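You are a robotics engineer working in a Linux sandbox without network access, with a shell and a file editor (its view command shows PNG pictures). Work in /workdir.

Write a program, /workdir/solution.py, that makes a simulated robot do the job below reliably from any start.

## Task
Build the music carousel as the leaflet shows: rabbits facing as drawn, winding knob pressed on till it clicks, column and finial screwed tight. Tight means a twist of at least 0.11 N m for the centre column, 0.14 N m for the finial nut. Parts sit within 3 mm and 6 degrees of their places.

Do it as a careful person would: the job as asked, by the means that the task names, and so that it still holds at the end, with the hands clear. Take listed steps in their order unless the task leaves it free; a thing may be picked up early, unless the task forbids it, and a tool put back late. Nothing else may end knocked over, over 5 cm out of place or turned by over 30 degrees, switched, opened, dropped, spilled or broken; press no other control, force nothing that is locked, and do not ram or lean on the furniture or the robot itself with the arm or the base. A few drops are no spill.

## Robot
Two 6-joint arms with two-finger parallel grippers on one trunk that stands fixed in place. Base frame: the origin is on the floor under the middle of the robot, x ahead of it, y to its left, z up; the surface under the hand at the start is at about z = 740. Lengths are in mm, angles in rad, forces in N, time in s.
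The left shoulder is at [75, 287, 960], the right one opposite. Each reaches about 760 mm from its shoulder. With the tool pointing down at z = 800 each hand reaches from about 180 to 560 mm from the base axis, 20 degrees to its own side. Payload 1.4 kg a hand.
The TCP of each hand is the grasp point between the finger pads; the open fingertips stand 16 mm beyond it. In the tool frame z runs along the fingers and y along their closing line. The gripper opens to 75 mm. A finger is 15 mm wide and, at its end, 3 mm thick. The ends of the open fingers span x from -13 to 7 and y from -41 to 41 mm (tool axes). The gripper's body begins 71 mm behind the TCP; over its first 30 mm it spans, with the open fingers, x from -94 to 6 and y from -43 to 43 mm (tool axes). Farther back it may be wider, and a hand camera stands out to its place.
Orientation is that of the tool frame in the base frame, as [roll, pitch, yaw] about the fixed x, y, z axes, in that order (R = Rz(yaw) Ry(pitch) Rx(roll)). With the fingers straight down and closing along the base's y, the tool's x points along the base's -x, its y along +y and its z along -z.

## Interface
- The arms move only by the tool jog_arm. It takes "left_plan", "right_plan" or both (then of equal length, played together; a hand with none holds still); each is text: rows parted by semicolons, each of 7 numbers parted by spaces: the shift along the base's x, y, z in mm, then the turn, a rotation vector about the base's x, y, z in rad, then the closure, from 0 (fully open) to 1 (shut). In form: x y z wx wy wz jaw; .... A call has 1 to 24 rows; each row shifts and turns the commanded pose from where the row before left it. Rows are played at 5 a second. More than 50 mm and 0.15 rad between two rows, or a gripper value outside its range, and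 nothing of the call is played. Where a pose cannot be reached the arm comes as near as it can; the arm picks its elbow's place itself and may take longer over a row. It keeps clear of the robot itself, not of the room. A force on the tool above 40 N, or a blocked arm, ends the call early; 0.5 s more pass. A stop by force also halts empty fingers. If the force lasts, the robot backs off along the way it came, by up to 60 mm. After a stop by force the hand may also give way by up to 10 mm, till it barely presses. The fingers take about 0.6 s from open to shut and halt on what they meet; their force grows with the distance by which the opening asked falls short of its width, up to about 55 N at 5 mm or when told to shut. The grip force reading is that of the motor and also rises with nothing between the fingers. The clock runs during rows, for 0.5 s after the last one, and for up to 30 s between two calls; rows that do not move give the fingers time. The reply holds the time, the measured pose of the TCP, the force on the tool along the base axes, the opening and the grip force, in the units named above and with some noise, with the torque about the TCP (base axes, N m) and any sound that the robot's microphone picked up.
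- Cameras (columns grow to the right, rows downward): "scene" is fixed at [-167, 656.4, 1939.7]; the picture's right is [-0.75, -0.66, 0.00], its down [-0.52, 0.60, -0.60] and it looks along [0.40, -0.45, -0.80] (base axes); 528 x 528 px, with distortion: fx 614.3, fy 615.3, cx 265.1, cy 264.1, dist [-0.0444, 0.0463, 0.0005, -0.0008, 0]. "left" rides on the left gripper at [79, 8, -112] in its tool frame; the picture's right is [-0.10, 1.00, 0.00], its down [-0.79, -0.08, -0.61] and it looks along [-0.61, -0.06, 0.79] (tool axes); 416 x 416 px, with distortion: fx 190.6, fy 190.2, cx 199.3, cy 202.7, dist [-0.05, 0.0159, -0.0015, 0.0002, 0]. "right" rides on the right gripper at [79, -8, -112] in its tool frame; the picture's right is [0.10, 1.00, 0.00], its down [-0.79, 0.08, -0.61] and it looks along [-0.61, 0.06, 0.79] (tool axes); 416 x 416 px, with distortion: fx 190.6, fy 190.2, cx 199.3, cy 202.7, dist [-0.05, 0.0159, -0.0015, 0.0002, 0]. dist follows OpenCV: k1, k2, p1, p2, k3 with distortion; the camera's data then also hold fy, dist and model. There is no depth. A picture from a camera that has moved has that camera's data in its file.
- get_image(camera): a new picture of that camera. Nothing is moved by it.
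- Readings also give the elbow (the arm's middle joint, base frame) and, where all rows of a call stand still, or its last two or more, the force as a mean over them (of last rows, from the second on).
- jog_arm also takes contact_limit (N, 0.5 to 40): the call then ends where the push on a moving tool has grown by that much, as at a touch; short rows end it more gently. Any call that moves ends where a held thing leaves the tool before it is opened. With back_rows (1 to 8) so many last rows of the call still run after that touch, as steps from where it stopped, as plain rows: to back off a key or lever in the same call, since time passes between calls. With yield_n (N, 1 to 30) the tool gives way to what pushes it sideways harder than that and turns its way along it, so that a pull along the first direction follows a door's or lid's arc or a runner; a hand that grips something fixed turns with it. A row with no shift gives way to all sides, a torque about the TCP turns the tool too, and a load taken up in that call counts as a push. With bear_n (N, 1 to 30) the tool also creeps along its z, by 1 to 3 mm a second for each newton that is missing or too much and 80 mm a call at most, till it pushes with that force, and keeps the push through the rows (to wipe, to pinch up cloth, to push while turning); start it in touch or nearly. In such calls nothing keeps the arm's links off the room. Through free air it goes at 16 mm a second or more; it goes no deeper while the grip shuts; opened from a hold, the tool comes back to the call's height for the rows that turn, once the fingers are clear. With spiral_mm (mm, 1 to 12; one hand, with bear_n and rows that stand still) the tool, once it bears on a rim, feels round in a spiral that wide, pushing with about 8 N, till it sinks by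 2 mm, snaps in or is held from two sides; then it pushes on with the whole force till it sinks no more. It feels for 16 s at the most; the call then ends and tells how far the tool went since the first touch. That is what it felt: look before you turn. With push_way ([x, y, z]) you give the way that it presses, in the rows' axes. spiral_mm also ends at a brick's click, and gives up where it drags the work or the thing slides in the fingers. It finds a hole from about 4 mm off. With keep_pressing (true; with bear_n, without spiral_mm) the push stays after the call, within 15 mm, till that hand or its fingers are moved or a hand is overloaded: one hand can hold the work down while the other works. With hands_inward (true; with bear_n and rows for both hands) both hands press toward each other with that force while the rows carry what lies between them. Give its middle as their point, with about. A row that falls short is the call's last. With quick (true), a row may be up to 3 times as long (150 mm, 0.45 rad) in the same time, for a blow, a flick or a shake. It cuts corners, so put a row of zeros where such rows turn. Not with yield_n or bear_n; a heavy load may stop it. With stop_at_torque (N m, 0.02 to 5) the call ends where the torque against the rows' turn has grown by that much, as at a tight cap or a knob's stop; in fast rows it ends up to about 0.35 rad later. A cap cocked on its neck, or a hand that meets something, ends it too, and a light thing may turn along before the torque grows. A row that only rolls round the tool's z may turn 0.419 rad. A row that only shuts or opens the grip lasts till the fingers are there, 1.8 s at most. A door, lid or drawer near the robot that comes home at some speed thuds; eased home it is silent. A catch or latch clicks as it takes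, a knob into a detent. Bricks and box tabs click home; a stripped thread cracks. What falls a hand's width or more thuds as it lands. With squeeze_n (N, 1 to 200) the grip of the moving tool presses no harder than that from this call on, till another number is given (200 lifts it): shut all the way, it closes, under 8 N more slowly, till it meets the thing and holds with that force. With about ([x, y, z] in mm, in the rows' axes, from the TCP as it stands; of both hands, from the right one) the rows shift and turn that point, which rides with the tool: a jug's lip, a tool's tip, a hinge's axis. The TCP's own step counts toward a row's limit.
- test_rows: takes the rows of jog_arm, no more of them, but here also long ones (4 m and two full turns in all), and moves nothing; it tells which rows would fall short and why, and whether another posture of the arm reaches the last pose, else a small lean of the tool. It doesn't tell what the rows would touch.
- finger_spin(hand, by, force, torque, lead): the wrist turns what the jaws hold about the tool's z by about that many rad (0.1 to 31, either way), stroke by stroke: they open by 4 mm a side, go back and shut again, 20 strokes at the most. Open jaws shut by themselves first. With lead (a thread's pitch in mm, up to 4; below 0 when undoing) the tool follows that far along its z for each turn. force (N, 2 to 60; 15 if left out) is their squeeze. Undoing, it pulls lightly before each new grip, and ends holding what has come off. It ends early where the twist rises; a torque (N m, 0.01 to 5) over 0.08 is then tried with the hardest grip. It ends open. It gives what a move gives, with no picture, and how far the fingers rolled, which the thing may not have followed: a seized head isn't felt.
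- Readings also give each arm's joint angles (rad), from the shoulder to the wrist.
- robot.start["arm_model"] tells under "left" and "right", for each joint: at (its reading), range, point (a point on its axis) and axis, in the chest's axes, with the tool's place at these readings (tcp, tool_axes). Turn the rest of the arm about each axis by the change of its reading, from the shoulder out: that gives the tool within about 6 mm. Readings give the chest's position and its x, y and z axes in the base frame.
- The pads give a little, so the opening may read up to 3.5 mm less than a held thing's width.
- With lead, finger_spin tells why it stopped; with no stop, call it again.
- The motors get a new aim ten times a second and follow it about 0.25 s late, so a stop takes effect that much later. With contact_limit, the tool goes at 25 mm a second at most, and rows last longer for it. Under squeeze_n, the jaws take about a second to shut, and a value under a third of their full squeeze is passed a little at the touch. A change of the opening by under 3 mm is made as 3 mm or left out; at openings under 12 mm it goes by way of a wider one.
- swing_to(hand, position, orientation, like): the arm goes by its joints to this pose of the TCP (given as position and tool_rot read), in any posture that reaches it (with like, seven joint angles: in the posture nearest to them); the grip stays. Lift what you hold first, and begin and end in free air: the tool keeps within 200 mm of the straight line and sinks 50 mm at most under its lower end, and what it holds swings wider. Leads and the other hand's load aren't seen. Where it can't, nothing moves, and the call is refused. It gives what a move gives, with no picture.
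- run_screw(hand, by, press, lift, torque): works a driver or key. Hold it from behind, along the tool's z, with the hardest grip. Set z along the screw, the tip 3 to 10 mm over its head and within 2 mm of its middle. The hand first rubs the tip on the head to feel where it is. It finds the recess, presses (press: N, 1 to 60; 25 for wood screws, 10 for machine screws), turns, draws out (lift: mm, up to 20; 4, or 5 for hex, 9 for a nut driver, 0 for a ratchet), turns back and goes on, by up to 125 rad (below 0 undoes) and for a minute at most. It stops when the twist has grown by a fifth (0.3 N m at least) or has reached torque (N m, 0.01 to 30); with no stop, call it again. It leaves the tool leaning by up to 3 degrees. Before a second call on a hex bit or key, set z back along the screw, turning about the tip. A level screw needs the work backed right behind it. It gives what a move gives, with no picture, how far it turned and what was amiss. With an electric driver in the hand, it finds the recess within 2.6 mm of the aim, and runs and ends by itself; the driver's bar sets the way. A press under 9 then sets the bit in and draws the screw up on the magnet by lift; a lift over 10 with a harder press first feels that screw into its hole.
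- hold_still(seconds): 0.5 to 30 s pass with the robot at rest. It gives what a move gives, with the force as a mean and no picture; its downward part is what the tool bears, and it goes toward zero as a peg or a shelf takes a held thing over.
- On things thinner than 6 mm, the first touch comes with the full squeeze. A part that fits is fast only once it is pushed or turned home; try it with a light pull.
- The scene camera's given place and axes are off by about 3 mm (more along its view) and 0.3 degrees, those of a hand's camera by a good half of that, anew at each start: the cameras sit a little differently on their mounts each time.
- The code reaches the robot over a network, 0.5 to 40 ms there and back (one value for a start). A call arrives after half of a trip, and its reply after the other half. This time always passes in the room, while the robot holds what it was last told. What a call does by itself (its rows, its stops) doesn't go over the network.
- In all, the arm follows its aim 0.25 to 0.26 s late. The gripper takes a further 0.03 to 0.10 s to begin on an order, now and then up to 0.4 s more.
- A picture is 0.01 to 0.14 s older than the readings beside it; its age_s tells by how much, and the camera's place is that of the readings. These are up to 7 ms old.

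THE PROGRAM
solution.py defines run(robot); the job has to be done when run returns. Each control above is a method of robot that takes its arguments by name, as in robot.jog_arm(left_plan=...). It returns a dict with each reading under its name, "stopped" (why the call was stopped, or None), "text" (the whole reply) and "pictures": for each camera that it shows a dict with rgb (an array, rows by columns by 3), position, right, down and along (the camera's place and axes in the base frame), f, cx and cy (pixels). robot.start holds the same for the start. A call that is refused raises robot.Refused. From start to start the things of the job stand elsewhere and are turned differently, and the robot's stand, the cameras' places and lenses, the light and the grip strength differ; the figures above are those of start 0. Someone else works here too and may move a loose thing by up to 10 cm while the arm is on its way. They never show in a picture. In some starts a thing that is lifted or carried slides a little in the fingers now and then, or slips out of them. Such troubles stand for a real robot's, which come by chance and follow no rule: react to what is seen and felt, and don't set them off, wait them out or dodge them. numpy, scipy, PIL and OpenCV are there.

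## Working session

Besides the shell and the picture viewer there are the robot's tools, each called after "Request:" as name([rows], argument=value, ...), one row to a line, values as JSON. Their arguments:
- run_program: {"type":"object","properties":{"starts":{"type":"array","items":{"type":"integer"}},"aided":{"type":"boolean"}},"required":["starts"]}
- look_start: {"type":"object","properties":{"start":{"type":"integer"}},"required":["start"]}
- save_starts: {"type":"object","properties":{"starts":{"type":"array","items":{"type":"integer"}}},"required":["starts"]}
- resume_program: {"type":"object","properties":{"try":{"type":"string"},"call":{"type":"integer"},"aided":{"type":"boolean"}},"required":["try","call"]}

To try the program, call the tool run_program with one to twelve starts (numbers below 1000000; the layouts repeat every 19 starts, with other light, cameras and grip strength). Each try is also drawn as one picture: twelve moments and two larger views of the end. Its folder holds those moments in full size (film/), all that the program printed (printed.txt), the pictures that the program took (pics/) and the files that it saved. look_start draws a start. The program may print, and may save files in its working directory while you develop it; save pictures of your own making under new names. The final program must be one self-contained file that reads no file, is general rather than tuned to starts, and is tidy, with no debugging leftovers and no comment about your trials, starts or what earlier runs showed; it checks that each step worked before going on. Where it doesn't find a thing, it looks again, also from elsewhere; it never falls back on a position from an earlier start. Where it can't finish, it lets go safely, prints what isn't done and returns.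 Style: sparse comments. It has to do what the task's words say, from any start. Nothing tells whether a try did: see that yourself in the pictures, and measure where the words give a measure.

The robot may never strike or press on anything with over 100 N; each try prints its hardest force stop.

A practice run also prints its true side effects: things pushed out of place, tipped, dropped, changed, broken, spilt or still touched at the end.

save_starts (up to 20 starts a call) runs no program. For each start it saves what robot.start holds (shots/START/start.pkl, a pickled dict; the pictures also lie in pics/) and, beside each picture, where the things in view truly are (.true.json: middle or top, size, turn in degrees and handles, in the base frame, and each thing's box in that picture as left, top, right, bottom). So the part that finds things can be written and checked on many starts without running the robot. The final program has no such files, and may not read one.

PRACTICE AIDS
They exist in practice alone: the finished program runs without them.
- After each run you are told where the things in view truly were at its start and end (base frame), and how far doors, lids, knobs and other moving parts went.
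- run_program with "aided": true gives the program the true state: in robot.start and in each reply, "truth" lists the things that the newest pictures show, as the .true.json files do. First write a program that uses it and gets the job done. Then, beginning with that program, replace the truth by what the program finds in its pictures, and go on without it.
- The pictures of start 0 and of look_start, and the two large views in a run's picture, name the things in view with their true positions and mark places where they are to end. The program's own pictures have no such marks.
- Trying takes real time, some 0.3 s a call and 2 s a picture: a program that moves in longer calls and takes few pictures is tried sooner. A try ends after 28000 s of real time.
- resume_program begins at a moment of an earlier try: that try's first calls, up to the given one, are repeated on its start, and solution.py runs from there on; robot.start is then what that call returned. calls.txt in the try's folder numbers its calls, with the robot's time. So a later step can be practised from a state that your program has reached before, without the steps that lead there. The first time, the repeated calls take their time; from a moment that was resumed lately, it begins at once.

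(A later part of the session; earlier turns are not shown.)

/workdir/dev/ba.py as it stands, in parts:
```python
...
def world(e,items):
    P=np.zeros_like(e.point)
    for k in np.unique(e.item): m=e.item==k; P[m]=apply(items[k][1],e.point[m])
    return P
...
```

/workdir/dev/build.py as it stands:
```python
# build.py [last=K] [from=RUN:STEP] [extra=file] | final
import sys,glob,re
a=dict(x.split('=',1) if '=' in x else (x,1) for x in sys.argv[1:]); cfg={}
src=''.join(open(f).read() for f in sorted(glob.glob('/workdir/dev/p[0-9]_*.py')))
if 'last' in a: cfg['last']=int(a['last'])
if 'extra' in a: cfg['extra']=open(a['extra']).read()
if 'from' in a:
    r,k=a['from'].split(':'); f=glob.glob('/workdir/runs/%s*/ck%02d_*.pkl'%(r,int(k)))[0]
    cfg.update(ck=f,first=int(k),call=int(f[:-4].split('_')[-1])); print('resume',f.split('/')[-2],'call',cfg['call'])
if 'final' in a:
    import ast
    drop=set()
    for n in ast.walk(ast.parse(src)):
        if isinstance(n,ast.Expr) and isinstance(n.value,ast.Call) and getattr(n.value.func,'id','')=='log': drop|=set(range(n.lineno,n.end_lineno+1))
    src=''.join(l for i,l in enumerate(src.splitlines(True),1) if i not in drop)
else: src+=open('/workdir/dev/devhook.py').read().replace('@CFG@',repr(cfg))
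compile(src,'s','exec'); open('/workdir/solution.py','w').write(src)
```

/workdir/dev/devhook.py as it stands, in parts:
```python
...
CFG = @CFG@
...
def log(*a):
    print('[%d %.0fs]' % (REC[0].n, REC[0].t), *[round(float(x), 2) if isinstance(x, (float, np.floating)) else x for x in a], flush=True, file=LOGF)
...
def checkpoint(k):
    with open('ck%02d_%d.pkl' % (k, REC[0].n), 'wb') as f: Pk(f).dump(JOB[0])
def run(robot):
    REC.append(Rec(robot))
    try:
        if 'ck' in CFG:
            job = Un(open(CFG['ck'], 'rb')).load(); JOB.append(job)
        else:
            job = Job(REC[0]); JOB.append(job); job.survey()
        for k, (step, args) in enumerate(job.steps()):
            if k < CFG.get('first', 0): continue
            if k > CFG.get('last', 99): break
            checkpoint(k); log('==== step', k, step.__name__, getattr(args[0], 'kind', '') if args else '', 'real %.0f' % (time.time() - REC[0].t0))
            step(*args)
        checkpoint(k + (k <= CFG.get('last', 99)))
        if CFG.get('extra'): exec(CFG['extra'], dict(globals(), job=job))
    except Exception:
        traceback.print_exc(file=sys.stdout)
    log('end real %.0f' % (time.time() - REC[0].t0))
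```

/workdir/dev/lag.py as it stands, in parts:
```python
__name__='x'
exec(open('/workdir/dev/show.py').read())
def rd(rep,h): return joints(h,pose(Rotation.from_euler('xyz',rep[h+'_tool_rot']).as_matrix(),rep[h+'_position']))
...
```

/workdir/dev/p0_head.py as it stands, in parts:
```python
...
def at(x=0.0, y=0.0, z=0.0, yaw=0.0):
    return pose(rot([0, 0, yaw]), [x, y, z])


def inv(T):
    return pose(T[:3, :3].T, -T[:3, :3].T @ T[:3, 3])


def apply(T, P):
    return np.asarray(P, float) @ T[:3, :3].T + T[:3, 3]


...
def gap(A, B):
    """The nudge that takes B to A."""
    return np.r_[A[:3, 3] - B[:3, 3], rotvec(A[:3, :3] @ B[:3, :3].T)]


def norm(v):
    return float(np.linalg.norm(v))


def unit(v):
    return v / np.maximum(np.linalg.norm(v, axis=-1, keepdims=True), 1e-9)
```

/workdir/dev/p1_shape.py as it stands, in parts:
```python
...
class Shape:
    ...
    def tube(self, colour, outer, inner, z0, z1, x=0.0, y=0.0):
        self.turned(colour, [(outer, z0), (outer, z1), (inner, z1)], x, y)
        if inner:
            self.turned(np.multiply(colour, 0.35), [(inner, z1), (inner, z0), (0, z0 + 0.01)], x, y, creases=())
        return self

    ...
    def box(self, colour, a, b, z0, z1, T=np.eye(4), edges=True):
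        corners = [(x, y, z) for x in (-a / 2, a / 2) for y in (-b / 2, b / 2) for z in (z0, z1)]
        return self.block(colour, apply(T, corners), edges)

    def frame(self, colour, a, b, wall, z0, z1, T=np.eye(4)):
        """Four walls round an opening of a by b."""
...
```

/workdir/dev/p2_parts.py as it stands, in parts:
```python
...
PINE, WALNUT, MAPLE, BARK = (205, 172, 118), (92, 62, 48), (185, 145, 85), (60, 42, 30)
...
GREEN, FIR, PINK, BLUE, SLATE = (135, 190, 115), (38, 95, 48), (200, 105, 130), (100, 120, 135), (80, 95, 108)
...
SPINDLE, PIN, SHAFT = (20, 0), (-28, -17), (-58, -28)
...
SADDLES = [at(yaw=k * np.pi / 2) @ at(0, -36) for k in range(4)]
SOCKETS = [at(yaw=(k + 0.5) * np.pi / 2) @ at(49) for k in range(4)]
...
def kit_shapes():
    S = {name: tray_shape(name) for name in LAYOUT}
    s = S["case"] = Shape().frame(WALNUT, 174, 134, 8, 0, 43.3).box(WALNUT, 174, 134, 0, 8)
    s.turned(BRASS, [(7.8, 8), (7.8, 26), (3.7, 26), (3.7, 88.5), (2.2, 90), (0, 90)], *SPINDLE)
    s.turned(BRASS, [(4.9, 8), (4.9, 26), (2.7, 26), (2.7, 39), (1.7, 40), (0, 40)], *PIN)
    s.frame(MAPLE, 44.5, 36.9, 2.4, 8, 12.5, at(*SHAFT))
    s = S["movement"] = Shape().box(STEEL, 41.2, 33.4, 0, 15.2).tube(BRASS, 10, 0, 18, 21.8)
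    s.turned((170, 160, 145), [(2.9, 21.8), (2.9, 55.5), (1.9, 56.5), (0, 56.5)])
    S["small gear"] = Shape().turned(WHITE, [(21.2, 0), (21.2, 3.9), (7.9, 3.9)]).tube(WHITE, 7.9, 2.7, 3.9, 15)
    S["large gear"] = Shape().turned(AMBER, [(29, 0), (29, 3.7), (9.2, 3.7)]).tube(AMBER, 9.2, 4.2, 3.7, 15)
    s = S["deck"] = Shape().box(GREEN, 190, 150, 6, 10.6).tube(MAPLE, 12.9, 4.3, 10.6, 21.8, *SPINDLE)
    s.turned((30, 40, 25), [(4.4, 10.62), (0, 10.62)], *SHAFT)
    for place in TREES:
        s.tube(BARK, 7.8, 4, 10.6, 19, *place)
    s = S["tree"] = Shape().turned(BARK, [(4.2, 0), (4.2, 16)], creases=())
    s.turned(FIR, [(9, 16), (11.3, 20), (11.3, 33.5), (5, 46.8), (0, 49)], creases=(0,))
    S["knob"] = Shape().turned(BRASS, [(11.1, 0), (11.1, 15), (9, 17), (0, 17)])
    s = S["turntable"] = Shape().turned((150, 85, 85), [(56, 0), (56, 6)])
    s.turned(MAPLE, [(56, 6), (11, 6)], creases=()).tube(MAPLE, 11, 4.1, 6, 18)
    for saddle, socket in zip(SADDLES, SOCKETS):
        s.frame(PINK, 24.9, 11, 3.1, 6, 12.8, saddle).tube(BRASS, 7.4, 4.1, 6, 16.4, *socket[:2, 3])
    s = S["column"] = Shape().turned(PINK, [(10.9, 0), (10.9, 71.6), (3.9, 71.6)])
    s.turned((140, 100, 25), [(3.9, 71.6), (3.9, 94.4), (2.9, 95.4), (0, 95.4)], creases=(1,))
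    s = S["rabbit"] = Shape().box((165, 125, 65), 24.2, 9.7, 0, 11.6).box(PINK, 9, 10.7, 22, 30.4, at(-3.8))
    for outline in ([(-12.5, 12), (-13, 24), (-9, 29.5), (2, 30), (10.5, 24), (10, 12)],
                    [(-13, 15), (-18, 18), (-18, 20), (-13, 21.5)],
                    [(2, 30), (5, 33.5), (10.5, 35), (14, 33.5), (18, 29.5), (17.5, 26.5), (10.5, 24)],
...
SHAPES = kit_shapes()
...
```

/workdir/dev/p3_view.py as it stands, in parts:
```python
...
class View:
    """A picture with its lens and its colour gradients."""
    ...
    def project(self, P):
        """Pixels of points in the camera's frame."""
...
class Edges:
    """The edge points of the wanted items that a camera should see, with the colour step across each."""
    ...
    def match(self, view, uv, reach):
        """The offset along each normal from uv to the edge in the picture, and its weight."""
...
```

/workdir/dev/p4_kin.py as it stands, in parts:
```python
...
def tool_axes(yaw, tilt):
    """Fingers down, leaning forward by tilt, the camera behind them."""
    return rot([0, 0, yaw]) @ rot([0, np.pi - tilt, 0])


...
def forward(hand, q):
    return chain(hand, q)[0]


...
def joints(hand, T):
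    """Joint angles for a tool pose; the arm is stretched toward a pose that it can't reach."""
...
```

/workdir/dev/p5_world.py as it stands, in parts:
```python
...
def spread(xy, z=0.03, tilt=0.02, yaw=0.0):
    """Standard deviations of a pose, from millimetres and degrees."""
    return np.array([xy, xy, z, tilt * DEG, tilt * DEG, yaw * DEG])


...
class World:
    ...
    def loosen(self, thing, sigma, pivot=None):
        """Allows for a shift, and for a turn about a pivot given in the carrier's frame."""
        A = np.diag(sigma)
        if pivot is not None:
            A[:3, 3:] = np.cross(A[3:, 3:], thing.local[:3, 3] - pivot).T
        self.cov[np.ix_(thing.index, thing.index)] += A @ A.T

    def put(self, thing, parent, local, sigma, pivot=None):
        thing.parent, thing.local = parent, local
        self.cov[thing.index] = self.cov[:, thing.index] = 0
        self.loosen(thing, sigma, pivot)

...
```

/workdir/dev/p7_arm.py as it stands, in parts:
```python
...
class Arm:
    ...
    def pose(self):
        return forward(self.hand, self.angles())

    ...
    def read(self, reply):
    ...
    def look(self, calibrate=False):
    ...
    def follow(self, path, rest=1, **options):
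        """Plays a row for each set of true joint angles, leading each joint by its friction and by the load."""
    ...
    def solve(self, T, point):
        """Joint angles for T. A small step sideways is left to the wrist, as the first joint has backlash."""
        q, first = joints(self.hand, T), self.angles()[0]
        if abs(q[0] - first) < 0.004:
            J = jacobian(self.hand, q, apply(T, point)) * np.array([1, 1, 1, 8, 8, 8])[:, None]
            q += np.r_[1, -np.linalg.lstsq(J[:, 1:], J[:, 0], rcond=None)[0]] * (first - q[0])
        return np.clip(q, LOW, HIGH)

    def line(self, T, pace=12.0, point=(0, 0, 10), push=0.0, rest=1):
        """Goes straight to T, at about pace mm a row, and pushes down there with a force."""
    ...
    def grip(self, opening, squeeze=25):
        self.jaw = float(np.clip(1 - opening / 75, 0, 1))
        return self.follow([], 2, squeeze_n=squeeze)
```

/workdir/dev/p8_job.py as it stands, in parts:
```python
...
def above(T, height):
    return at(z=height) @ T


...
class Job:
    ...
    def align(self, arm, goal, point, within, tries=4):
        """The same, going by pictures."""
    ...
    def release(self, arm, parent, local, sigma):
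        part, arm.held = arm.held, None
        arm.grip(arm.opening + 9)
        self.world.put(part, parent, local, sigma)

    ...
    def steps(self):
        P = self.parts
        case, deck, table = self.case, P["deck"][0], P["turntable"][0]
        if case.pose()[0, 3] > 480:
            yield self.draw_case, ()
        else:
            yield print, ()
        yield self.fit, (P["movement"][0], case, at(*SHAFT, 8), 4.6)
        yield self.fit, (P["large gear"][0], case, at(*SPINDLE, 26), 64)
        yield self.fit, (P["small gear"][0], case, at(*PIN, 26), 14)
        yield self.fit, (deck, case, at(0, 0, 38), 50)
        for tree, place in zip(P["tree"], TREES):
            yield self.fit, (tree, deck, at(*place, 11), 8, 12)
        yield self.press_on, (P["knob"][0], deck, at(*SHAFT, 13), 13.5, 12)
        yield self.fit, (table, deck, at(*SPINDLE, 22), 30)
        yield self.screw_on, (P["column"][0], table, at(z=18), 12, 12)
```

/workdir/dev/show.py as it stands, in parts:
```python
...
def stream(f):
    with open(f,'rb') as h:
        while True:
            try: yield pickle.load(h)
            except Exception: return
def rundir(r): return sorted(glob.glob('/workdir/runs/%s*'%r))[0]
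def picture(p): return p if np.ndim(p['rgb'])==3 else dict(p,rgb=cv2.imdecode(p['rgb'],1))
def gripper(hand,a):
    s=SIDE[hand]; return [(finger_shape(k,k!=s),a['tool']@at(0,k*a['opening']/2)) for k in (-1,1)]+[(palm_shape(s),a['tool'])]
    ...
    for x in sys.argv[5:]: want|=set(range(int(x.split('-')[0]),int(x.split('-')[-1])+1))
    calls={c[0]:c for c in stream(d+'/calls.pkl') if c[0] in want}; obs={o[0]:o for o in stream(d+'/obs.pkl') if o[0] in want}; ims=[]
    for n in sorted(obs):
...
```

View /workdir/v/a.png

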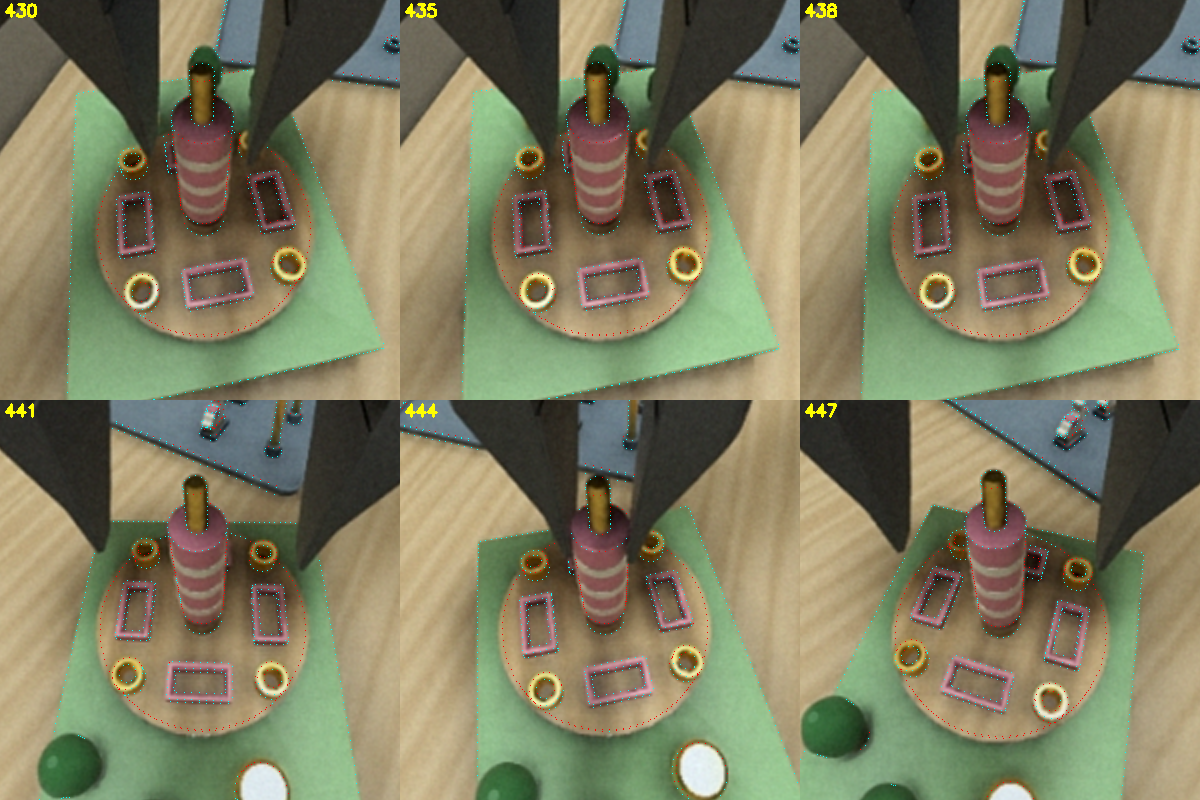

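```bash
cd /workdir; cat > /tmp/x.py <<'E'
arm=job.arms[1]; part=arm.held; table=job.parts['turntable'][0]
job.release(arm,table,at(z=23),spread(0.5,2,1,2))
arm.grip(36)
arm.look(); log('col',part.local[:3,3],part.seen)
c=part.pose()[:3,3]; head=np.arctan2(c[1]+300,c[0]-60)
def goal(a): return pose(tool_axes(head-a,0),apply(part.pose(),[0,0,66]))
def arc(a,b,push=0,step=0.13,rest=1,**kw):
    n=int(abs(b-a)/step)+1
    return arm.follow([(joints('right',goal(u)),np.array([0,0,-push,0,0,0.])) for u in np.linspace(a,b,n+1)[1:]],rest,**kw)
def tr(): return [(t['name'][-6:],t['centre'],t['yaw']) for t in job.robot.get_image(camera='right').get('truth',[]) if t['name'][-6:] in ('column','ntable','x case')]
job.align(arm,lambda:goal(0),(0,0,0),1.5,1)
now=0
for k in range(5):
    arc(now,-1.7); job.world.loosen(part,spread(0.2,1.5,0.3,0))
    job.align(arm,lambda:goal(-1.7),(0,0,0),1.5,1); log('col',part.local[:3,3],part.seen,tr())
    arm.grip(0,15); arm.touching=True; now=-1.7
    while now<1.65:
        arc(now,now+0.425,2,rest=2); now+=0.425
        log(k,now,gap(arm.pose(),goal(now))*[1,1,1,57,57,57],arm.reply['right_moment'],arm.reply['right_contact_force'],arm.opening,arm.reply['right_grasp_force'])
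    arm.line(arm.pose()); arm.touching=False; arm.grip(32); arm.look(); log('col',part.local[:3,3],part.seen,tr())
E
python dev/build.py from=015:10 extra=/tmp/x.py
```

```text
resume 015_start0 call 421
```

Request:
resume_program(try="015_start0", call=421, aided=true)

```text
start 0: the program ran to its end; ended at 694 s after 97 calls; force stops 0; side effects: none; picture: runs/017_start0/film.png
truly, at the start (base frame, mm): music box case middle [549.0, 12.0, 785.0], turned -64.0 degrees; clockwork movement middle [373.0, 220.0, 773.0], turned -82.0 degrees; small gear middle [368.0, 295.0, 752.0], turned -82.0 degrees; large gear middle [361.0, 380.0, 752.0], turned -82.0 degrees; carousel deck middle [514.0, 406.0, 756.0], turned -82.0 degrees; carousel turntable middle [595.0, -226.0, 754.0], turned -91.0 degrees; little tree middle [496.0, 242.0, 769.0], turned -82.0 degrees; little tree middle [565.0, 251.0, 769.0], turned -82.0 degrees; wooden rabbit middle [476.0, -194.0, 768.0], turned -91.0 degrees; brass pole middle [411.0, -193.0, 779.0], turned -91.0 degrees; wooden rabbit middle [475.0, -259.0, 768.0], turned -91.0 degrees; brass pole middle [410.0, -248.0, 779.0], turned -91.0 degrees; wooden rabbit middle [474.0, -324.0, 768.0], turned -91.0 degrees; brass pole middle [409.0, -303.0, 779.0], turned -91.0 degrees; wooden rabbit middle [473.0, -389.0, 768.0], turned -91.0 degrees; brass pole middle [409.0, -358.0, 779.0], turned -91.0 degrees
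truly, at the end (base frame, mm): music box case middle [369.0, 21.0, 785.0], turned -62.0 degrees; carousel deck middle [369.0, 21.0, 789.0], turned -63.0 degrees; carousel turntable middle [379.0, 3.0, 809.0], turned -63.0 degrees; little tree middle [350.0, 95.0, 813.0], turned -92.0 degrees; little tree middle [394.0, 92.0, 813.0], turned -122.0 degrees; wooden rabbit middle [476.0, -194.0, 768.0], turned -91.0 degrees; brass pole middle [411.0, -193.0, 779.0], turned -91.0 degrees; wooden rabbit middle [475.0, -259.0, 768.0], turned -91.0 degrees; brass pole middle [410.0, -248.0, 779.0], turned -91.0 degrees; wooden rabbit middle [474.0, -324.0, 768.0], turned -91.0 degrees; brass pole middle [409.0, -303.0, 779.0], turned -91.0 degrees; wooden rabbit middle [473.0, -389.0, 768.0], turned -91.0 degrees; brass pole middle [409.0, -358.0, 779.0], turned -91.0 degrees; striped canopy middle [593.0, -371.0, 762.0], turned -91.0 degrees; winding knob middle [317.0, 60.0, 801.0], turned -153.0 degrees; centre column middle [379.0, 3.0, 867.0], turned 77.0 degrees
```

```bash
cd /workdir; dev/L 017 -v align; cat runs/017*/printed.txt | tail
```

```text
[424 551s] col [-0.09 -0.36 21.84] 0.4
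[433 562s] col [-0.22 -0.32 22.01] 0.32 [('x case', [369.0, 21.0, 785.0], -62.0), ('ntable', [379.0, 3.0, 809.0], -63.0), ('column', [379.0, 3.0, 871.0], -34.0)]
[435 567s] 0 -1.27 [-0.65  1.45 -1.68 -0.04  0.27  0.49] [0.0, 0.03, 0.01] [-1.3, -1.6, 1.1] 21.1 12.0
[436 568s] 0 -0.85 [-0.12  1.78 -2.09  0.04 -0.06  0.82] [0.05, 0.0, 0.05] [-2.8, -3.9, 0.2] 21.1 12.6
[437 570s] 0 -0.42 [ 0.68  1.93 -2.23  0.14 -0.42  0.71] [0.04, 0.11, 0.0] [-1.1, -0.8, 0.2] 21.1 12.9
[438 572s] 0 0.0 [ 1.49  1.66 -2.53 -0.07 -0.4   0.88] [-0.01, 0.07, -0.01] [0.7, 0.0, 1.4] 21.1 12.7
[439 574s] 0 0.43 [ 1.15  1.67 -2.69 -0.26 -0.37  1.  ] [0.1, 0.04, 0.02] [2.2, 1.0, 1.6] 21.1 13.3
[440 576s] 0 0.85 [ 1.84 -0.25 -2.78 -0.5  -0.28  0.53] [-0.03, 0.07, 0.04] [2.6, 1.0, 1.0] 21.1 13.3
[441 577s] 0 1.28 [ 1.27 -0.65 -3.1  -0.85 -0.1   0.81] [0.19, -0.04, 0.05] [1.9, 0.3, 2.0] 21.1 13.1
[442 579s] 0 1.7 [ 1.05 -2.31 -2.85 -0.89 -0.09  0.58] [-0.08, 0.01, 0.05] [4.6, 3.3, 1.7] 21.1 12.7
[446 581s] col [-0.3  -0.25 21.9 ] 0.47 [('x case', [369.0, 21.0, 785.0], -62.0), ('ntable', [379.0, 3.0, 809.0], -63.0), ('column', [379.0, 3.0, 870.0], 134.0)]
[451 590s] col [-0.39 -0.12 21.25] 0.32 [('x case', [369.0, 21.0, 785.0], -62.0), ('ntable', [379.0, 3.0, 809.0], -63.0), ('column', [379.0, 3.0, 870.0], 134.0)]
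[453 594s] 1 -1.27 [-1.41  1.6  -2.35 -0.02  0.57  0.37] [0.08, -0.12, 0.03] [-1.6, -2.2, 0.0] 21.1 13.8
[454 596s] 1 -0.85 [-0.84  2.01 -2.46 -0.03  0.36  0.81] [0.08, 0.02, 0.08] [-1.2, -1.5, 0.0] 21.1 13.8
[455 598s] 1 -0.42 [ 0.08  2.1  -2.62 -0.16  0.22  0.81] [0.04, 0.0, 0.04] [-1.5, -2.2, -0.7] 21.1 14.0
[456 600s] 1 0.0 [ 0.49  2.04 -2.8  -0.25  0.17  0.99] [0.11, 0.06, 0.07] [-1.8, -1.5, -0.3] 21.1 13.3
[457 601s] 1 0.43 [ 1.83  0.77 -3.3  -0.22  0.21  0.53] [0.15, -0.01, 0.04] [0.9, 0.0, 1.6] 21.1 14.0
[458 603s] 1 0.85 [ 1.4  -0.14 -3.11 -0.21 -0.33  0.69] [0.08, -0.04, 0.04] [2.0, 1.6, 1.0] 21.1 13.9
[459 605s] 1 1.28 [ 1.1  -0.95 -2.94 -0.39 -0.08  0.86] [0.1, -0.06, 0.02] [1.0, 1.4, 1.2] 21.1 13.7
[460 607s] 1 1.7 [ 0.08 -1.3  -3.12 -0.61  0.14  0.57] [-0.01, 0.04, 0.0] [1.1, 1.8, 1.4] 21.1 13.8
[464 609s] col [-0.45 -0.04 21.23] 0.51 [('x case', [369.0, 21.0, 785.0], -62.0), ('ntable', [379.0, 3.0, 809.0], -63.0), ('column', [379.0, 3.0, 869.0], -61.0)]
[469 618s] col [-0.4  -0.03 20.19] 0.34 [('x case', [369.0, 21.0, 785.0], -62.0), ('ntable', [379.0, 3.0, 809.0], -63.0), ('column', [379.0, 3.0, 869.0], -61.0)]
[471 622s] 2 -1.27 [-0.5   0.43 -1.45 -0.01  0.16  1.04] [-0.04, 0.04, 0.05] [-1.6, -0.7, 0.4] 21.1 13.6
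[472 624s] 2 -0.85 [-0.23  1.04 -1.42 -0.28  0.13  0.97] [0.05, 0.05, 0.03] [-1.2, -1.7, -0.3] 21.1 13.9
[473 626s] 2 -0.42 [ 0.24  0.94 -1.7  -0.2   0.2   1.03] [-0.02, -0.09, 0.02] [-2.0, -2.1, 0.2] 21.1 13.7
[474 628s] 2 0.0 [ 0.52  0.77 -2.19 -0.13  0.11  0.86] [0.05, 0.0, 0.04] [-2.4, -1.9, 0.3] 21.1 13.8
[475 629s] 2 0.43 [ 0.48  0.64 -2.38 -0.22 -0.06  0.64] [-0.06, 0.07, 0.03] [1.6, 1.9, 1.4] 21.1 13.4
[476 631s] 2 0.85 [ 1.23  0.01 -2.3  -0.28  0.13  0.98] [-0.05, -0.01, 0.04] [1.7, 1.6, 1.2] 21.1 13.2
[477 633s] 2 1.28 [ 1.13 -0.8  -2.41 -0.39  0.3   0.92] [0.04, -0.04, 0.02] [2.0, 0.8, 1.0] 21.2 14.2
[478 634s] 2 1.7 [ 0.49 -0.93 -2.24 -0.36  0.17  0.92] [-0.01, -0.1, 0.0] [0.4, 0.1, 1.3] 21.1 13.9
[482 637s] col [-0.39  0.04 20.52] 0.49 [('x case', [369.0, 21.0, 785.0], -62.0), ('ntable', [379.0, 3.0, 809.0], -63.0), ('column', [379.0, 3.0, 869.0], 105.0)]
[487 646s] col [-0.32  0.17 19.52] 0.36 [('x case', [369.0, 21.0, 785.0], -62.0), ('ntable', [379.0, 3.0, 809.0], -63.0), ('column', [379.0, 3.0, 869.0], 105.0)]
[489 650s] 3 -1.27 [-0.69  0.53 -1.28  0.19  0.29  0.93] [-0.04, -0.01, 0.02] [-1.8, -0.9, 0.2] 21.1 14.2
[490 652s] 3 -0.85 [-0.33  0.85 -1.53 -0.26  0.19  0.86] [0.03, 0.01, 0.06] [-0.7, -1.2, -0.4] 21.1 14.3
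[491 654s] 3 -0.42 [ 0.07  0.59 -1.66 -0.03 -0.1   0.74] [-0.01, 0.14, 0.01] [-0.5, -0.9, 0.4] 21.1 14.3
[492 655s] 3 0.0 [ 0.5   0.51 -1.79 -0.16  0.11  1.09] [0.09, 0.04, 0.02] [-2.7, -2.5, 0.2] 21.1 14.5
[493 657s] 3 0.43 [ 0.65  0.35 -1.87 -0.2   0.08  1.03] [0.08, 0.07, 0.08] [1.8, 0.9, 1.4] 21.1 14.0
[494 659s] 3 0.85 [ 1.05 -0.35 -1.98 -0.25  0.14  1.09] [0.05, 0.04, 0.05] [2.4, 1.6, 1.1] 21.1 14.6
[495 660s] 3 1.28 [ 0.62 -0.74 -2.1  -0.6   0.1   0.97] [0.17, -0.04, 0.03] [1.1, -0.3, 1.8] 21.1 14.5
[496 662s] 3 1.7 [-0.16 -1.25 -2.18 -0.56  0.19  0.91] [-0.05, 0.01, 0.0] [2.2, 1.1, 1.9] 21.1 13.9
[500 664s] col [-0.34  0.18 19.71] 0.49 [('x case', [369.0, 21.0, 785.0], -62.0), ('ntable', [379.0, 3.0, 809.0], -63.0), ('column', [379.0, 3.0, 868.0], -88.0)]
[505 673s] col [-0.34  0.33 19.04] 0.36 [('x case', [369.0, 21.0, 785.0], -62.0), ('ntable', [379.0, 3.0, 809.0], -63.0), ('column', [379.0, 3.0, 868.0], -88.0)]
[507 678s] 4 -1.27 [-1.3   0.67 -1.09 -0.17 -0.06  1.04] [0.02, 0.09, 0.0] [0.2, -0.8, 1.1] 21.1 13.8
[508 680s] 4 -0.85 [-0.27  0.83 -1.5  -0.08  0.07  0.98] [0.03, 0.01, 0.04] [-1.2, -1.9, 0.7] 21.1 14.0
[509 682s] 4 -0.42 [ 0.17  0.76 -1.63 -0.21  0.35  1.04] [0.0, -0.05, 0.05] [-1.4, -0.5, 0.5] 21.1 14.1
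[510 683s] 4 0.0 [ 0.81  0.33 -2.05 -0.27  0.2   0.58] [0.01, 0.03, 0.02] [-0.1, 0.3, 1.6] 21.1 14.0
[511 685s] 4 0.43 [ 1.38  0.07 -1.51 -0.27  0.2   0.76] [0.08, -0.03, 0.03] [4.1, 3.5, 1.2] 21.1 13.7
[512 687s] 4 0.85 [ 0.76 -0.73 -2.08 -0.29  0.03  1.09] [0.0, -0.01, 0.04] [1.3, 0.9, 0.2] 21.1 14.5
[513 688s] 4 1.28 [ 0.44 -1.21 -2.12 -0.64  0.11  1.04] [0.22, -0.05, 0.03] [0.4, -0.5, -0.1] 21.1 14.1
[514 690s] 4 1.7 [ 0.41 -1.45 -2.05 -0.55  0.38  1.03] [0.12, -0.21, 0.05] [2.1, 1.8, 0.3] 21.1 14.7
[518 692s] col [-0.4   0.34 19.13] 0.49 [('x case', [369.0, 21.0, 785.0], -62.0), ('ntable', [379.0, 3.0, 809.0], -63.0), ('column', [379.0, 3.0, 867.0], 77.0)]
[518 692s] end real 332
```

```bash
cd /workdir; python - <<'E'
p='dev/devhook.py'; s=open(p).read()
s=s.replace("        if CFG.get('extra'): exec(CFG['extra'], dict(globals(), job=job))\n","        if CFG.get('extra'): exec(CFG['extra'], dict(globals(), job=job)); checkpoint(99)\n")
open(p,'w').write(s)
p='dev/build.py'; s=open(p).read()
s=s.replace("if 'final' in a:","if 'call' in a: cfg['call']=int(a['call'])\nif 'first' in a: cfg['first']=int(a['first'])\nif 'final' in a:")
open(p,'w').write(s)
E
cat > /tmp/x.py <<'E'
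arm=job.arms[1]; part=arm.held; table=job.parts['turntable'][0]
arm.held=None; job.world.put(part,table,at(z=19),spread(0.5,2,1,2)); arm.read(job.robot.hold_still(seconds=0.5)); arm.command=forward('right',arm.q); arm.jaw=1-32/75
arm.look(); log('col',part.local[:3,3],part.seen)
c=part.pose()[:3,3]; head=np.arctan2(c[1]+300,c[0]-60)
def goal(a): return pose(tool_axes(head-a,0),apply(part.pose(),[0,0,66]))
def arc(a,b,push=0,step=0.13,rest=1,**kw):
    n=int(abs(b-a)/step)+1
    return arm.follow([(joints('right',goal(u)),np.array([0,0,-push,0,0,0.])) for u in np.linspace(a,b,n+1)[1:]],rest,**kw)
def tr(): return [(t['name'][-6:],t['centre'],t['yaw']) for t in job.robot.get_image(camera='right').get('truth',[]) if t['name'][-6:] in ('column','ntable','x case')]
now=1.7
for k,sq in enumerate((15,15,15,30,55)):
    arc(now,-1.7); job.world.loosen(part,spread(0.2,1.5,0.3,0))
    job.align(arm,lambda:goal(-1.7),(0,0,0),1.5,1)
    arm.grip(0,sq); arm.touching=True; now=-1.7
    while now<1.65:
        arc(now,now+0.425,2,rest=2); now+=0.425
        log(k,now,gap(arm.pose(),goal(now))[5]*57,arm.reply['right_moment'],arm.reply['right_contact_force'],arm.opening,arm.reply['right_grasp_force'])
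        if k>2 and now>0: break
    arm.line(arm.pose()); arm.touching=False; arm.grip(32); log(tr())
E
python dev/build.py from=015:10 call=518 extra=/tmp/x.py
```

```text
resume 015_start0 call 421
```

Request:
resume_program(try="017_start0", call=518, aided=true)

```text
start 0: the program ran to its end; ended at 810 s after 73 calls; force stops 0; side effects: none; picture: runs/018_start0/film.png
truly, at the start (base frame, mm): music box case middle [549.0, 12.0, 785.0], turned -64.0 degrees; clockwork movement middle [373.0, 220.0, 773.0], turned -82.0 degrees; small gear middle [368.0, 295.0, 752.0], turned -82.0 degrees; large gear middle [361.0, 380.0, 752.0], turned -82.0 degrees; carousel deck middle [514.0, 406.0, 756.0], turned -82.0 degrees; carousel turntable middle [595.0, -226.0, 754.0], turned -91.0 degrees; little tree middle [496.0, 242.0, 769.0], turned -82.0 degrees; little tree middle [565.0, 251.0, 769.0], turned -82.0 degrees; wooden rabbit middle [476.0, -194.0, 768.0], turned -91.0 degrees; brass pole middle [411.0, -193.0, 779.0], turned -91.0 degrees; wooden rabbit middle [475.0, -259.0, 768.0], turned -91.0 degrees; brass pole middle [410.0, -248.0, 779.0], turned -91.0 degrees; wooden rabbit middle [474.0, -324.0, 768.0], turned -91.0 degrees; brass pole middle [409.0, -303.0, 779.0], turned -91.0 degrees; wooden rabbit middle [473.0, -389.0, 768.0], turned -91.0 degrees; brass pole middle [409.0, -358.0, 779.0], turned -91.0 degrees
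truly, at the end (base frame, mm): music box case middle [383.0, 31.0, 785.0], turned -100.0 degrees; carousel deck middle [382.0, 31.0, 789.0], turned -100.0 degrees; carousel turntable middle [379.0, 11.0, 809.0], turned -100.0 degrees; little tree middle [413.0, 101.0, 813.0], turned -130.0 degrees; little tree middle [446.0, 72.0, 813.0], turned -160.0 degrees; wooden rabbit middle [476.0, -194.0, 768.0], turned -91.0 degrees; brass pole middle [411.0, -193.0, 779.0], turned -91.0 degrees; wooden rabbit middle [475.0, -259.0, 768.0], turned -91.0 degrees; brass pole middle [410.0, -248.0, 779.0], turned -91.0 degrees; wooden rabbit middle [474.0, -324.0, 768.0], turned -91.0 degrees; brass pole middle [409.0, -303.0, 779.0], turned -91.0 degrees; wooden rabbit middle [473.0, -389.0, 768.0], turned -91.0 degrees; brass pole middle [409.0, -358.0, 779.0], turned -91.0 degrees; winding knob middle [365.0, 94.0, 801.0], turned 169.0 degrees; centre column middle [379.0, 11.0, 867.0], turned -72.0 degrees; left carousel tray middle [461.0, 348.0, 747.0], turned -82.0 degrees
```

```bash
cd /workdir; dev/L 018 -v align; cat runs/018*/printed.txt | tail
```

```text
[520 695s] col [-0.25  0.24 19.14] 0.5
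[526 708s] 0 -1.27 0.76 [-0.05, 0.14, 0.0] [-1.0, -0.2, 0.5] 21.1 13.7
[527 710s] 0 -0.85 0.35 [0.08, -0.08, 0.03] [-1.1, -1.6, 0.2] 21.1 12.7
[528 712s] 0 -0.42 0.81 [-0.04, 0.08, 0.0] [-1.1, -2.2, 0.3] 21.1 13.0
[529 714s] 0 0.0 1.1 [0.02, -0.04, 0.11] [-3.1, -1.7, 0.3] 21.1 13.4
[530 715s] 0 0.43 1.67 [-0.01, 0.05, 0.22] [-1.9, -1.9, 1.1] 21.1 13.6
[531 717s] 0 0.85 1.62 [0.07, 0.02, 0.13] [0.6, 0.1, 0.7] 21.1 14.1
[532 719s] 0 1.28 1.44 [0.07, -0.04, 0.18] [1.9, 2.2, 1.0] 21.1 13.4
[533 721s] 0 1.7 1.61 [0.05, -0.02, 0.17] [0.2, 1.3, 0.0] 21.1 14.0
[536 723s] [('x case', [369.0, 21.0, 785.0], -62.0), ('ntable', [379.0, 3.0, 809.0], -63.0), ('column', [379.0, 3.0, 867.0], -34.0)]
[542 735s] 1 -1.27 1.21 [0.04, 0.01, 0.12] [-1.3, -0.9, 1.4] 21.1 14.0
[543 737s] 1 -0.85 1.55 [0.0, -0.02, 0.12] [-0.9, -0.4, 0.9] 21.1 13.7
[544 738s] 1 -0.42 1.55 [0.01, 0.08, 0.15] [-0.2, -1.1, 1.4] 21.1 14.1
[545 740s] 1 0.0 1.61 [0.0, 0.03, 0.11] [-1.4, -1.4, 0.6] 21.1 13.6
[546 742s] 1 0.43 1.56 [0.02, -0.02, 0.13] [-0.9, -1.8, 0.1] 21.1 13.5
[547 744s] 1 0.85 1.72 [0.12, 0.03, 0.17] [1.5, 0.0, 1.7] 21.1 14.0
[548 746s] 1 1.28 1.66 [0.06, -0.01, 0.16] [1.2, 1.5, 1.9] 21.1 13.8
[549 747s] 1 1.7 1.6 [0.0, -0.04, 0.15] [0.5, 1.5, 2.1] 21.1 13.3
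[552 749s] [('x case', [369.0, 21.0, 785.0], -62.0), ('ntable', [379.0, 3.0, 809.0], -63.0), ('column', [379.0, 3.0, 867.0], -34.0)]
[558 761s] 2 -1.27 1.14 [0.02, 0.0, 0.07] [-0.8, -2.0, 0.3] 21.1 13.3
[559 763s] 2 -0.85 1.24 [0.0, 0.02, 0.13] [-0.6, -1.4, 0.3] 21.1 13.2
[560 765s] 2 -0.42 1.13 [-0.02, -0.03, 0.12] [-1.6, -2.0, 0.4] 21.1 13.4
[561 767s] 2 0.0 1.48 [0.04, 0.06, 0.14] [-0.8, -0.9, 0.3] 21.1 13.2
[562 768s] 2 0.43 1.42 [0.06, 0.01, 0.14] [1.5, 2.3, 1.9] 21.1 13.3
[563 770s] 2 0.85 1.59 [-0.04, 0.0, 0.16] [-0.2, 0.1, 0.2] 21.1 13.3
[564 772s] 2 1.28 1.64 [0.05, -0.05, 0.12] [0.7, 0.7, 0.8] 21.1 13.2
[565 774s] 2 1.7 1.64 [0.07, -0.07, 0.14] [1.8, 1.2, 1.7] 21.1 13.8
[568 776s] [('x case', [369.0, 21.0, 785.0], -63.0), ('ntable', [379.0, 3.0, 809.0], -63.0), ('column', [379.0, 3.0, 867.0], -34.0)]
[574 787s] 3 -1.27 2.31 [0.14, -0.15, 0.23] [-1.0, -0.5, 1.8] 21.1 27.4
[575 789s] 3 -0.85 1.73 [0.05, 0.06, 0.19] [-1.0, -0.9, -0.7] 20.8 26.9
[576 791s] 3 -0.42 1.79 [-0.01, -0.04, 0.13] [-1.0, -1.3, -0.3] 20.7 26.1
[577 793s] 3 0.0 2.25 [0.0, 0.03, 0.22] [-1.3, -0.6, 0.3] 20.7 26.1
[580 795s] [('x case', [369.0, 21.0, 785.0], -63.0), ('ntable', [379.0, 3.0, 809.0], -63.0), ('column', [379.0, 3.0, 867.0], -34.0)]
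[585 803s] 4 -1.27 3.17 [0.17, -0.01, 0.38] [-0.8, -0.6, 0.2] 20.5 55.3
[586 805s] 4 -0.85 3.84 [0.09, -0.1, 0.45] [-2.6, -1.7, 0.5] 20.5 55.2
[587 806s] 4 -0.42 3.6 [0.1, -0.11, 0.4] [-1.2, -0.8, 0.6] 20.5 54.5
[588 808s] 4 0.0 4.0 [-0.08, -0.07, 0.46] [1.8, 3.1, 3.2] 20.5 55.3
[591 810s] [('x case', [383.0, 31.0, 785.0], -100.0), ('ntable', [379.0, 11.0, 809.0], -100.0), ('column', [379.0, 11.0, 867.0], -72.0)]
[591 810s] end real 196
```

```bash
cd /workdir
python - <<'E'
p='dev/p2_parts.py'; s=open(p).read()
s=s.replace("[(56, 0), (56, 6)]","[(59.5, 0), (59.5, 6)]").replace("[(56, 6), (11, 6)]","[(59.5, 6), (11, 6)]")
s=s.replace("frame(WALNUT, 174, 134, 8, 0, 43.3)","frame(WALNUT, 174, 134, 8, 0, 44)")
s=s.replace("box(GREEN, 190, 150, 6, 10.6).tube(MAPLE, 12.9, 4.3, 10.6, 21.8","box(GREEN, 190, 150, 6, 11).tube(MAPLE, 12.5, 4.3, 11, 22").replace("(4.4, 10.62), (0, 10.62)","(4.4, 11.02), (0, 11.02)").replace("7.8, 4, 10.6, 19","7.8, 4, 11, 19")
open(p,'w').write(s)
p='dev/devhook.py'; s=open(p).read()
s=s.replace("        for k, (step, args) in enumerate(job.steps()):","        if CFG.get('pre'): exec(CFG['pre'], dict(globals(), job=job))\n        for k, (step, args) in enumerate(job.steps()):")
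open(p,'w').write(s)
p='dev/build.py'; s=open(p).read()
s=s.replace("if 'from' in a:","if 'pre' in a: cfg['pre']=open(a['pre']).read()\nif 'from' in a:")
open(p,'w').write(s)
p='dev/p8_job.py'; s=open(p).read()
s=s.replace("at(*SHAFT, 13), 13.5","at(*SHAFT, 14), 12.5").replace("""at(z=18), 12, 12)
""","""at(z=18), 12, 12)
        for rabbit, saddle in zip(P["rabbit"], SADDLES):
            yield self.fit, (rabbit, table, saddle @ at(z=6), 7)
        for pole, socket in zip(P["pole"], SOCKETS):
            yield self.fit, (pole, table, socket @ at(z=6), 10.4, 12)
        yield self.fit, (P["canopy"][0], table, at(z=70), 43)
""")
open(p,'w').write(s)
E
cat > /tmp/pre.py <<'E'
arm=job.arms[1]; part=arm.held; table=job.parts['turntable'][0]
arm.held=None; job.world.put(part,table,at(z=18),spread(0.5,1,1,2)); arm.read(job.robot.hold_still(seconds=0.5)); arm.command=forward('right',arm.q); arm.jaw=1-32/75
arm.line(above(arm.pose(),60),15)
E
cat > dev/refine.py <<'E'
# refine.py kinds(comma) RUN RUN ... : residuals of each circle / outline / line of a shape, poses as fitted
__name__='x'
exec(open('/workdir/dev/show.py').read())
kinds=[k.replace('_',' ') for k in sys.argv[1].split(',')]; G={}
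for r in sys.argv[2:]:
    d=rundir(r); obs={o[0]:o for o in stream(d+'/obs.pkl')}; calls={c[0]:c for c in stream(d+'/calls.pkl') if c[0] in obs}
    for n in sorted(obs)[::2]:
        _,hand,before,cam,st,dt=obs[n]
        if hand=='scene': continue
        items=[(SHAPES[k],T) for k,T,_,_ in st['things']]
        want=[i for i,t in enumerate(st['things']) if t[0] in kinds and norm(t[1][:3,3]-cam[:3,3])<300 and t[3]>3]
        if not want: continue
        v=View(picture(calls[n][3]['pictures'][hand])); items+=gripper(hand,st['arms'][hand])
        e=Edges(v,cam,items,want,2); off,w=e.match(v,e.uv,3)
        for i in range(len(off)):
            sh,T=items[e.item[i]]; p=e.point[i]; key=None
            for x,y,rr,z in sh.circles:
                if abs(np.hypot(p[0]-x,p[1]-y)-rr)<1e-3 and abs(p[2]-z)<1e-3: key=('circle',rr,z)
                if key: break
            if not key:
                for x,y,r0,z0,r1,z1,*_ in sh.cones:
                    if z1!=z0 and min(z0,z1)<p[2]<max(z0,z1) and abs(np.hypot(p[0]-x,p[1]-y)-(r0+(r1-r0)*(p[2]-z0)/(z1-z0)))<1e-3: key=('side',r0,z0,r1,z1); break
            if not key: continue
            u=unit(np.array([p[0]-x,p[1]-y,0])); C=inv(cam)@T
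            J=[(v.project(apply(C,p+0.01*a))-e.uv[i])@e.normal[i]/0.01 for a in (u,np.array([0,0,1.]))]
            G.setdefault((st['things'][e.item[i]][0],)+key,[]).append(J+[off[i],w[i],e.trust[i]])
for key in sorted(G):
    A=np.array(G[key]); J,o,w=A[:,:2],A[:,2],A[:,3]; x=np.zeros(2)
    for it in range(8):
        ww=w/(1+((o-J@x)/0.8)**2); x=np.linalg.solve(J.T@(J*ww[:,None])+np.diag([.5,3 if key[1]=='circle' else 1e6]),J.T@(ww*o))
    print(key,'n %d trust %.2f seen %.2f'%(len(A),A[:,4].mean(),(w*(abs(o-J@x)<1.1)).sum()/A[:,4].sum()),'dr,dz',x)
E
python dev/build.py from=015:10 call=580 pre=/tmp/pre.py
```

```text
resume 015_start0 call 421
```

Request:
resume_program(try="018_start0", call=580, aided=true)

```text
start 0: the program ran to its end; ended at 978 s after 137 calls; force stops 0; side effects: none; picture: runs/019_start0/film.png
truly, at the start (base frame, mm): music box case middle [549.0, 12.0, 785.0], turned -64.0 degrees; clockwork movement middle [373.0, 220.0, 773.0], turned -82.0 degrees; small gear middle [368.0, 295.0, 752.0], turned -82.0 degrees; large gear middle [361.0, 380.0, 752.0], turned -82.0 degrees; carousel deck middle [514.0, 406.0, 756.0], turned -82.0 degrees; carousel turntable middle [595.0, -226.0, 754.0], turned -91.0 degrees; little tree middle [496.0, 242.0, 769.0], turned -82.0 degrees; little tree middle [565.0, 251.0, 769.0], turned -82.0 degrees; wooden rabbit middle [476.0, -194.0, 768.0], turned -91.0 degrees; brass pole middle [411.0, -193.0, 779.0], turned -91.0 degrees; wooden rabbit middle [475.0, -259.0, 768.0], turned -91.0 degrees; brass pole middle [410.0, -248.0, 779.0], turned -91.0 degrees; wooden rabbit middle [474.0, -324.0, 768.0], turned -91.0 degrees; brass pole middle [409.0, -303.0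, 779.0], turned -91.0 degrees; wooden rabbit middle [473.0, -389.0, 768.0], turned -91.0 degrees; brass pole middle [409.0, -358.0, 779.0], turned -91.0 degrees
truly, at the end (base frame, mm): music box case middle [369.0, 21.0, 785.0], turned -63.0 degrees; carousel deck middle [369.0, 21.0, 789.0], turned -63.0 degrees; carousel turntable middle [378.0, 3.0, 809.0], turned -62.0 degrees; little tree middle [350.0, 95.0, 813.0], turned -92.0 degrees; little tree middle [394.0, 92.0, 813.0], turned -122.0 degrees; wooden rabbit middle [346.0, -14.0, 829.0], turned -62.0 degrees; brass pole middle [411.0, -193.0, 779.0], turned -91.0 degrees; wooden rabbit middle [395.0, -29.0, 829.0], turned 28.0 degrees; brass pole middle [410.0, -248.0, 779.0], turned -91.0 degrees; wooden rabbit middle [410.0, 20.0, 829.0], turned 116.0 degrees; brass pole middle [410.0, -303.0, 779.0], turned -91.0 degrees; wooden rabbit middle [473.0, -389.0, 768.0], turned -91.0 degrees; brass pole middle [409.0, -358.0, 779.0], turned -91.0 degrees; striped canopy middle [594.0, -371.0, 762.0], turned -91.0 degrees; winding knob middle [317.0, 60.0, 801.0], turned -153.0 degrees; centre column middle [379.0, 3.0, 867.0], turned -34.0 degrees
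Traceback (most recent call last):
  File "solution.py", line 1203, in run
    step(*args)
    ~~~~^^^^^^^
  File "solution.py", line 1087, in fit
    arm, seat = self.fetch(part, parent, local, entry, turns)
                ~~~~~~~~~~^^^^^^^^^^^^^^^^^^^^^^^^^^^^^^^^^^^
  File "solution.py", line 1051, in fetch
    arm, hold, seat = self.choose(part, seats, holds, width + 10, entry + 25)
                      ~~~~~~~~~~~^^^^^^^^^^^^^^^^^^^^^^^^^^^^^^^^^^^^^^^^^^^^
  File "solution.py", line 987, in choose
    raise Trouble(f"no way to carry the {part.kind}")
<run_path>.Trouble: no way to carry the rabbit
```

```bash
cd /workdir; dev/L 019 -v align; cat runs/019*/printed.txt | tail -5
```

```text
[582 798s] ==== step 10 fit rabbit real 2
[582 798s] choose rabbit 5.22 right tilt -21.0 room 5.41 [array([ 0.02,  0.82,  1.61,  0.71, -0.37,  1.59]), array([ 0.53,  0.59,  1.73,  0.8 , -0.37,  1.61])]
[585 805s] seen rabbit 0.97 79.69
[599 822s] grip 9.4 10 [-0.34  0.99  0.31  0.    0.    0.  ]
[601 823s] held 0.89 71.28 [0.   0.06 0.34 0.   0.46 0.41]
[605 830s] held 0.86 61.46 [-0.07  0.1   0.24 -0.02  0.41  0.54]
[614 842s] entered [-0.13  0.19  0.47] entry 7
[615 843s] down [ 0.67 -0.64 -2.39]
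[616 843s] seen down [ 0.35 -0.97 -2.05] 0.83
[620 848s] placed rabbit [0.54 0.53 1.52 0.12 0.58 0.11] 0.82
[620 848s] ==== step 11 fit rabbit real 60
[620 848s] choose rabbit 20.02 right tilt 35.0 room 0.56 [array([0.28, 0.88, 1.39, 1.06, 0.58, 1.91]), array([0.73, 0.36, 2.06, 0.11, 0.13, 0.2 ])]
[624 856s] seen rabbit 0.79 125.9
[639 872s] grip 9.4 10 [-0.01  0.66  0.55 -0.   -0.01 -0.  ]
[641 874s] held 0.61 122.68 [ 0.14 -0.    0.71 -0.18 -0.9   0.49]
[646 884s] held 0.21 110.07 [ 0.22  0.02  0.73 -0.16 -0.86  0.56]
[667 908s] entered [-0.6   0.31  0.49] entry 7
[668 909s] down [-1.11 -0.54 -0.66]
[669 909s] seen down [-0.26  0.   -0.48] 0.42
[673 914s] placed rabbit [ 0.03  0.03  0.86  0.53 -0.35  1.  ] 0.46
[673 914s] ==== step 12 fit rabbit real 136
[673 914s] choose rabbit 8.22 right tilt -21.0 room 2.91 [array([ 0.22,  0.87,  1.5 ,  0.85,  0.36, -1.34]), array([ 0.52,  0.86,  1.26,  1.01, -0.37,  1.6 ])]
[677 922s] seen rabbit 0.8 80.01
[695 943s] grip 9.4 10 [ 0.32  0.76 -0.16  0.    0.01 -0.  ]
[697 945s] held 0.63 74.2 [ 0.53 -0.09 -0.14  0.13  0.68  0.12]
[702 958s] held 0.68 65.05 [1.15 0.07 0.13 0.08 1.51 0.17]
[710 970s] entered [0.67 1.59 5.15] entry 7
[711 970s] blocked [-0.31  1.28  4.68]
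[712 972s] down [0.41 1.28 3.13]
[713 972s] seen down [-0.22  1.36  3.71] 0.71
[717 978s] placed rabbit [-0.04  0.37  0.99  0.23 -0.05 -1.18] 0.77
[717 978s] ==== step 13 fit rabbit real 215
[717 978s] end real 216
    arm, hold, seat = self.choose(part, seats, holds, width + 10, entry + 25)
                      ~~~~~~~~~~~^^^^^^^^^^^^^^^^^^^^^^^^^^^^^^^^^^^^^^^^^^^^
  File "solution.py", line 987, in choose
    raise Trouble(f"no way to carry the {part.kind}")
<run_path>.Trouble: no way to carry the rabbit
```

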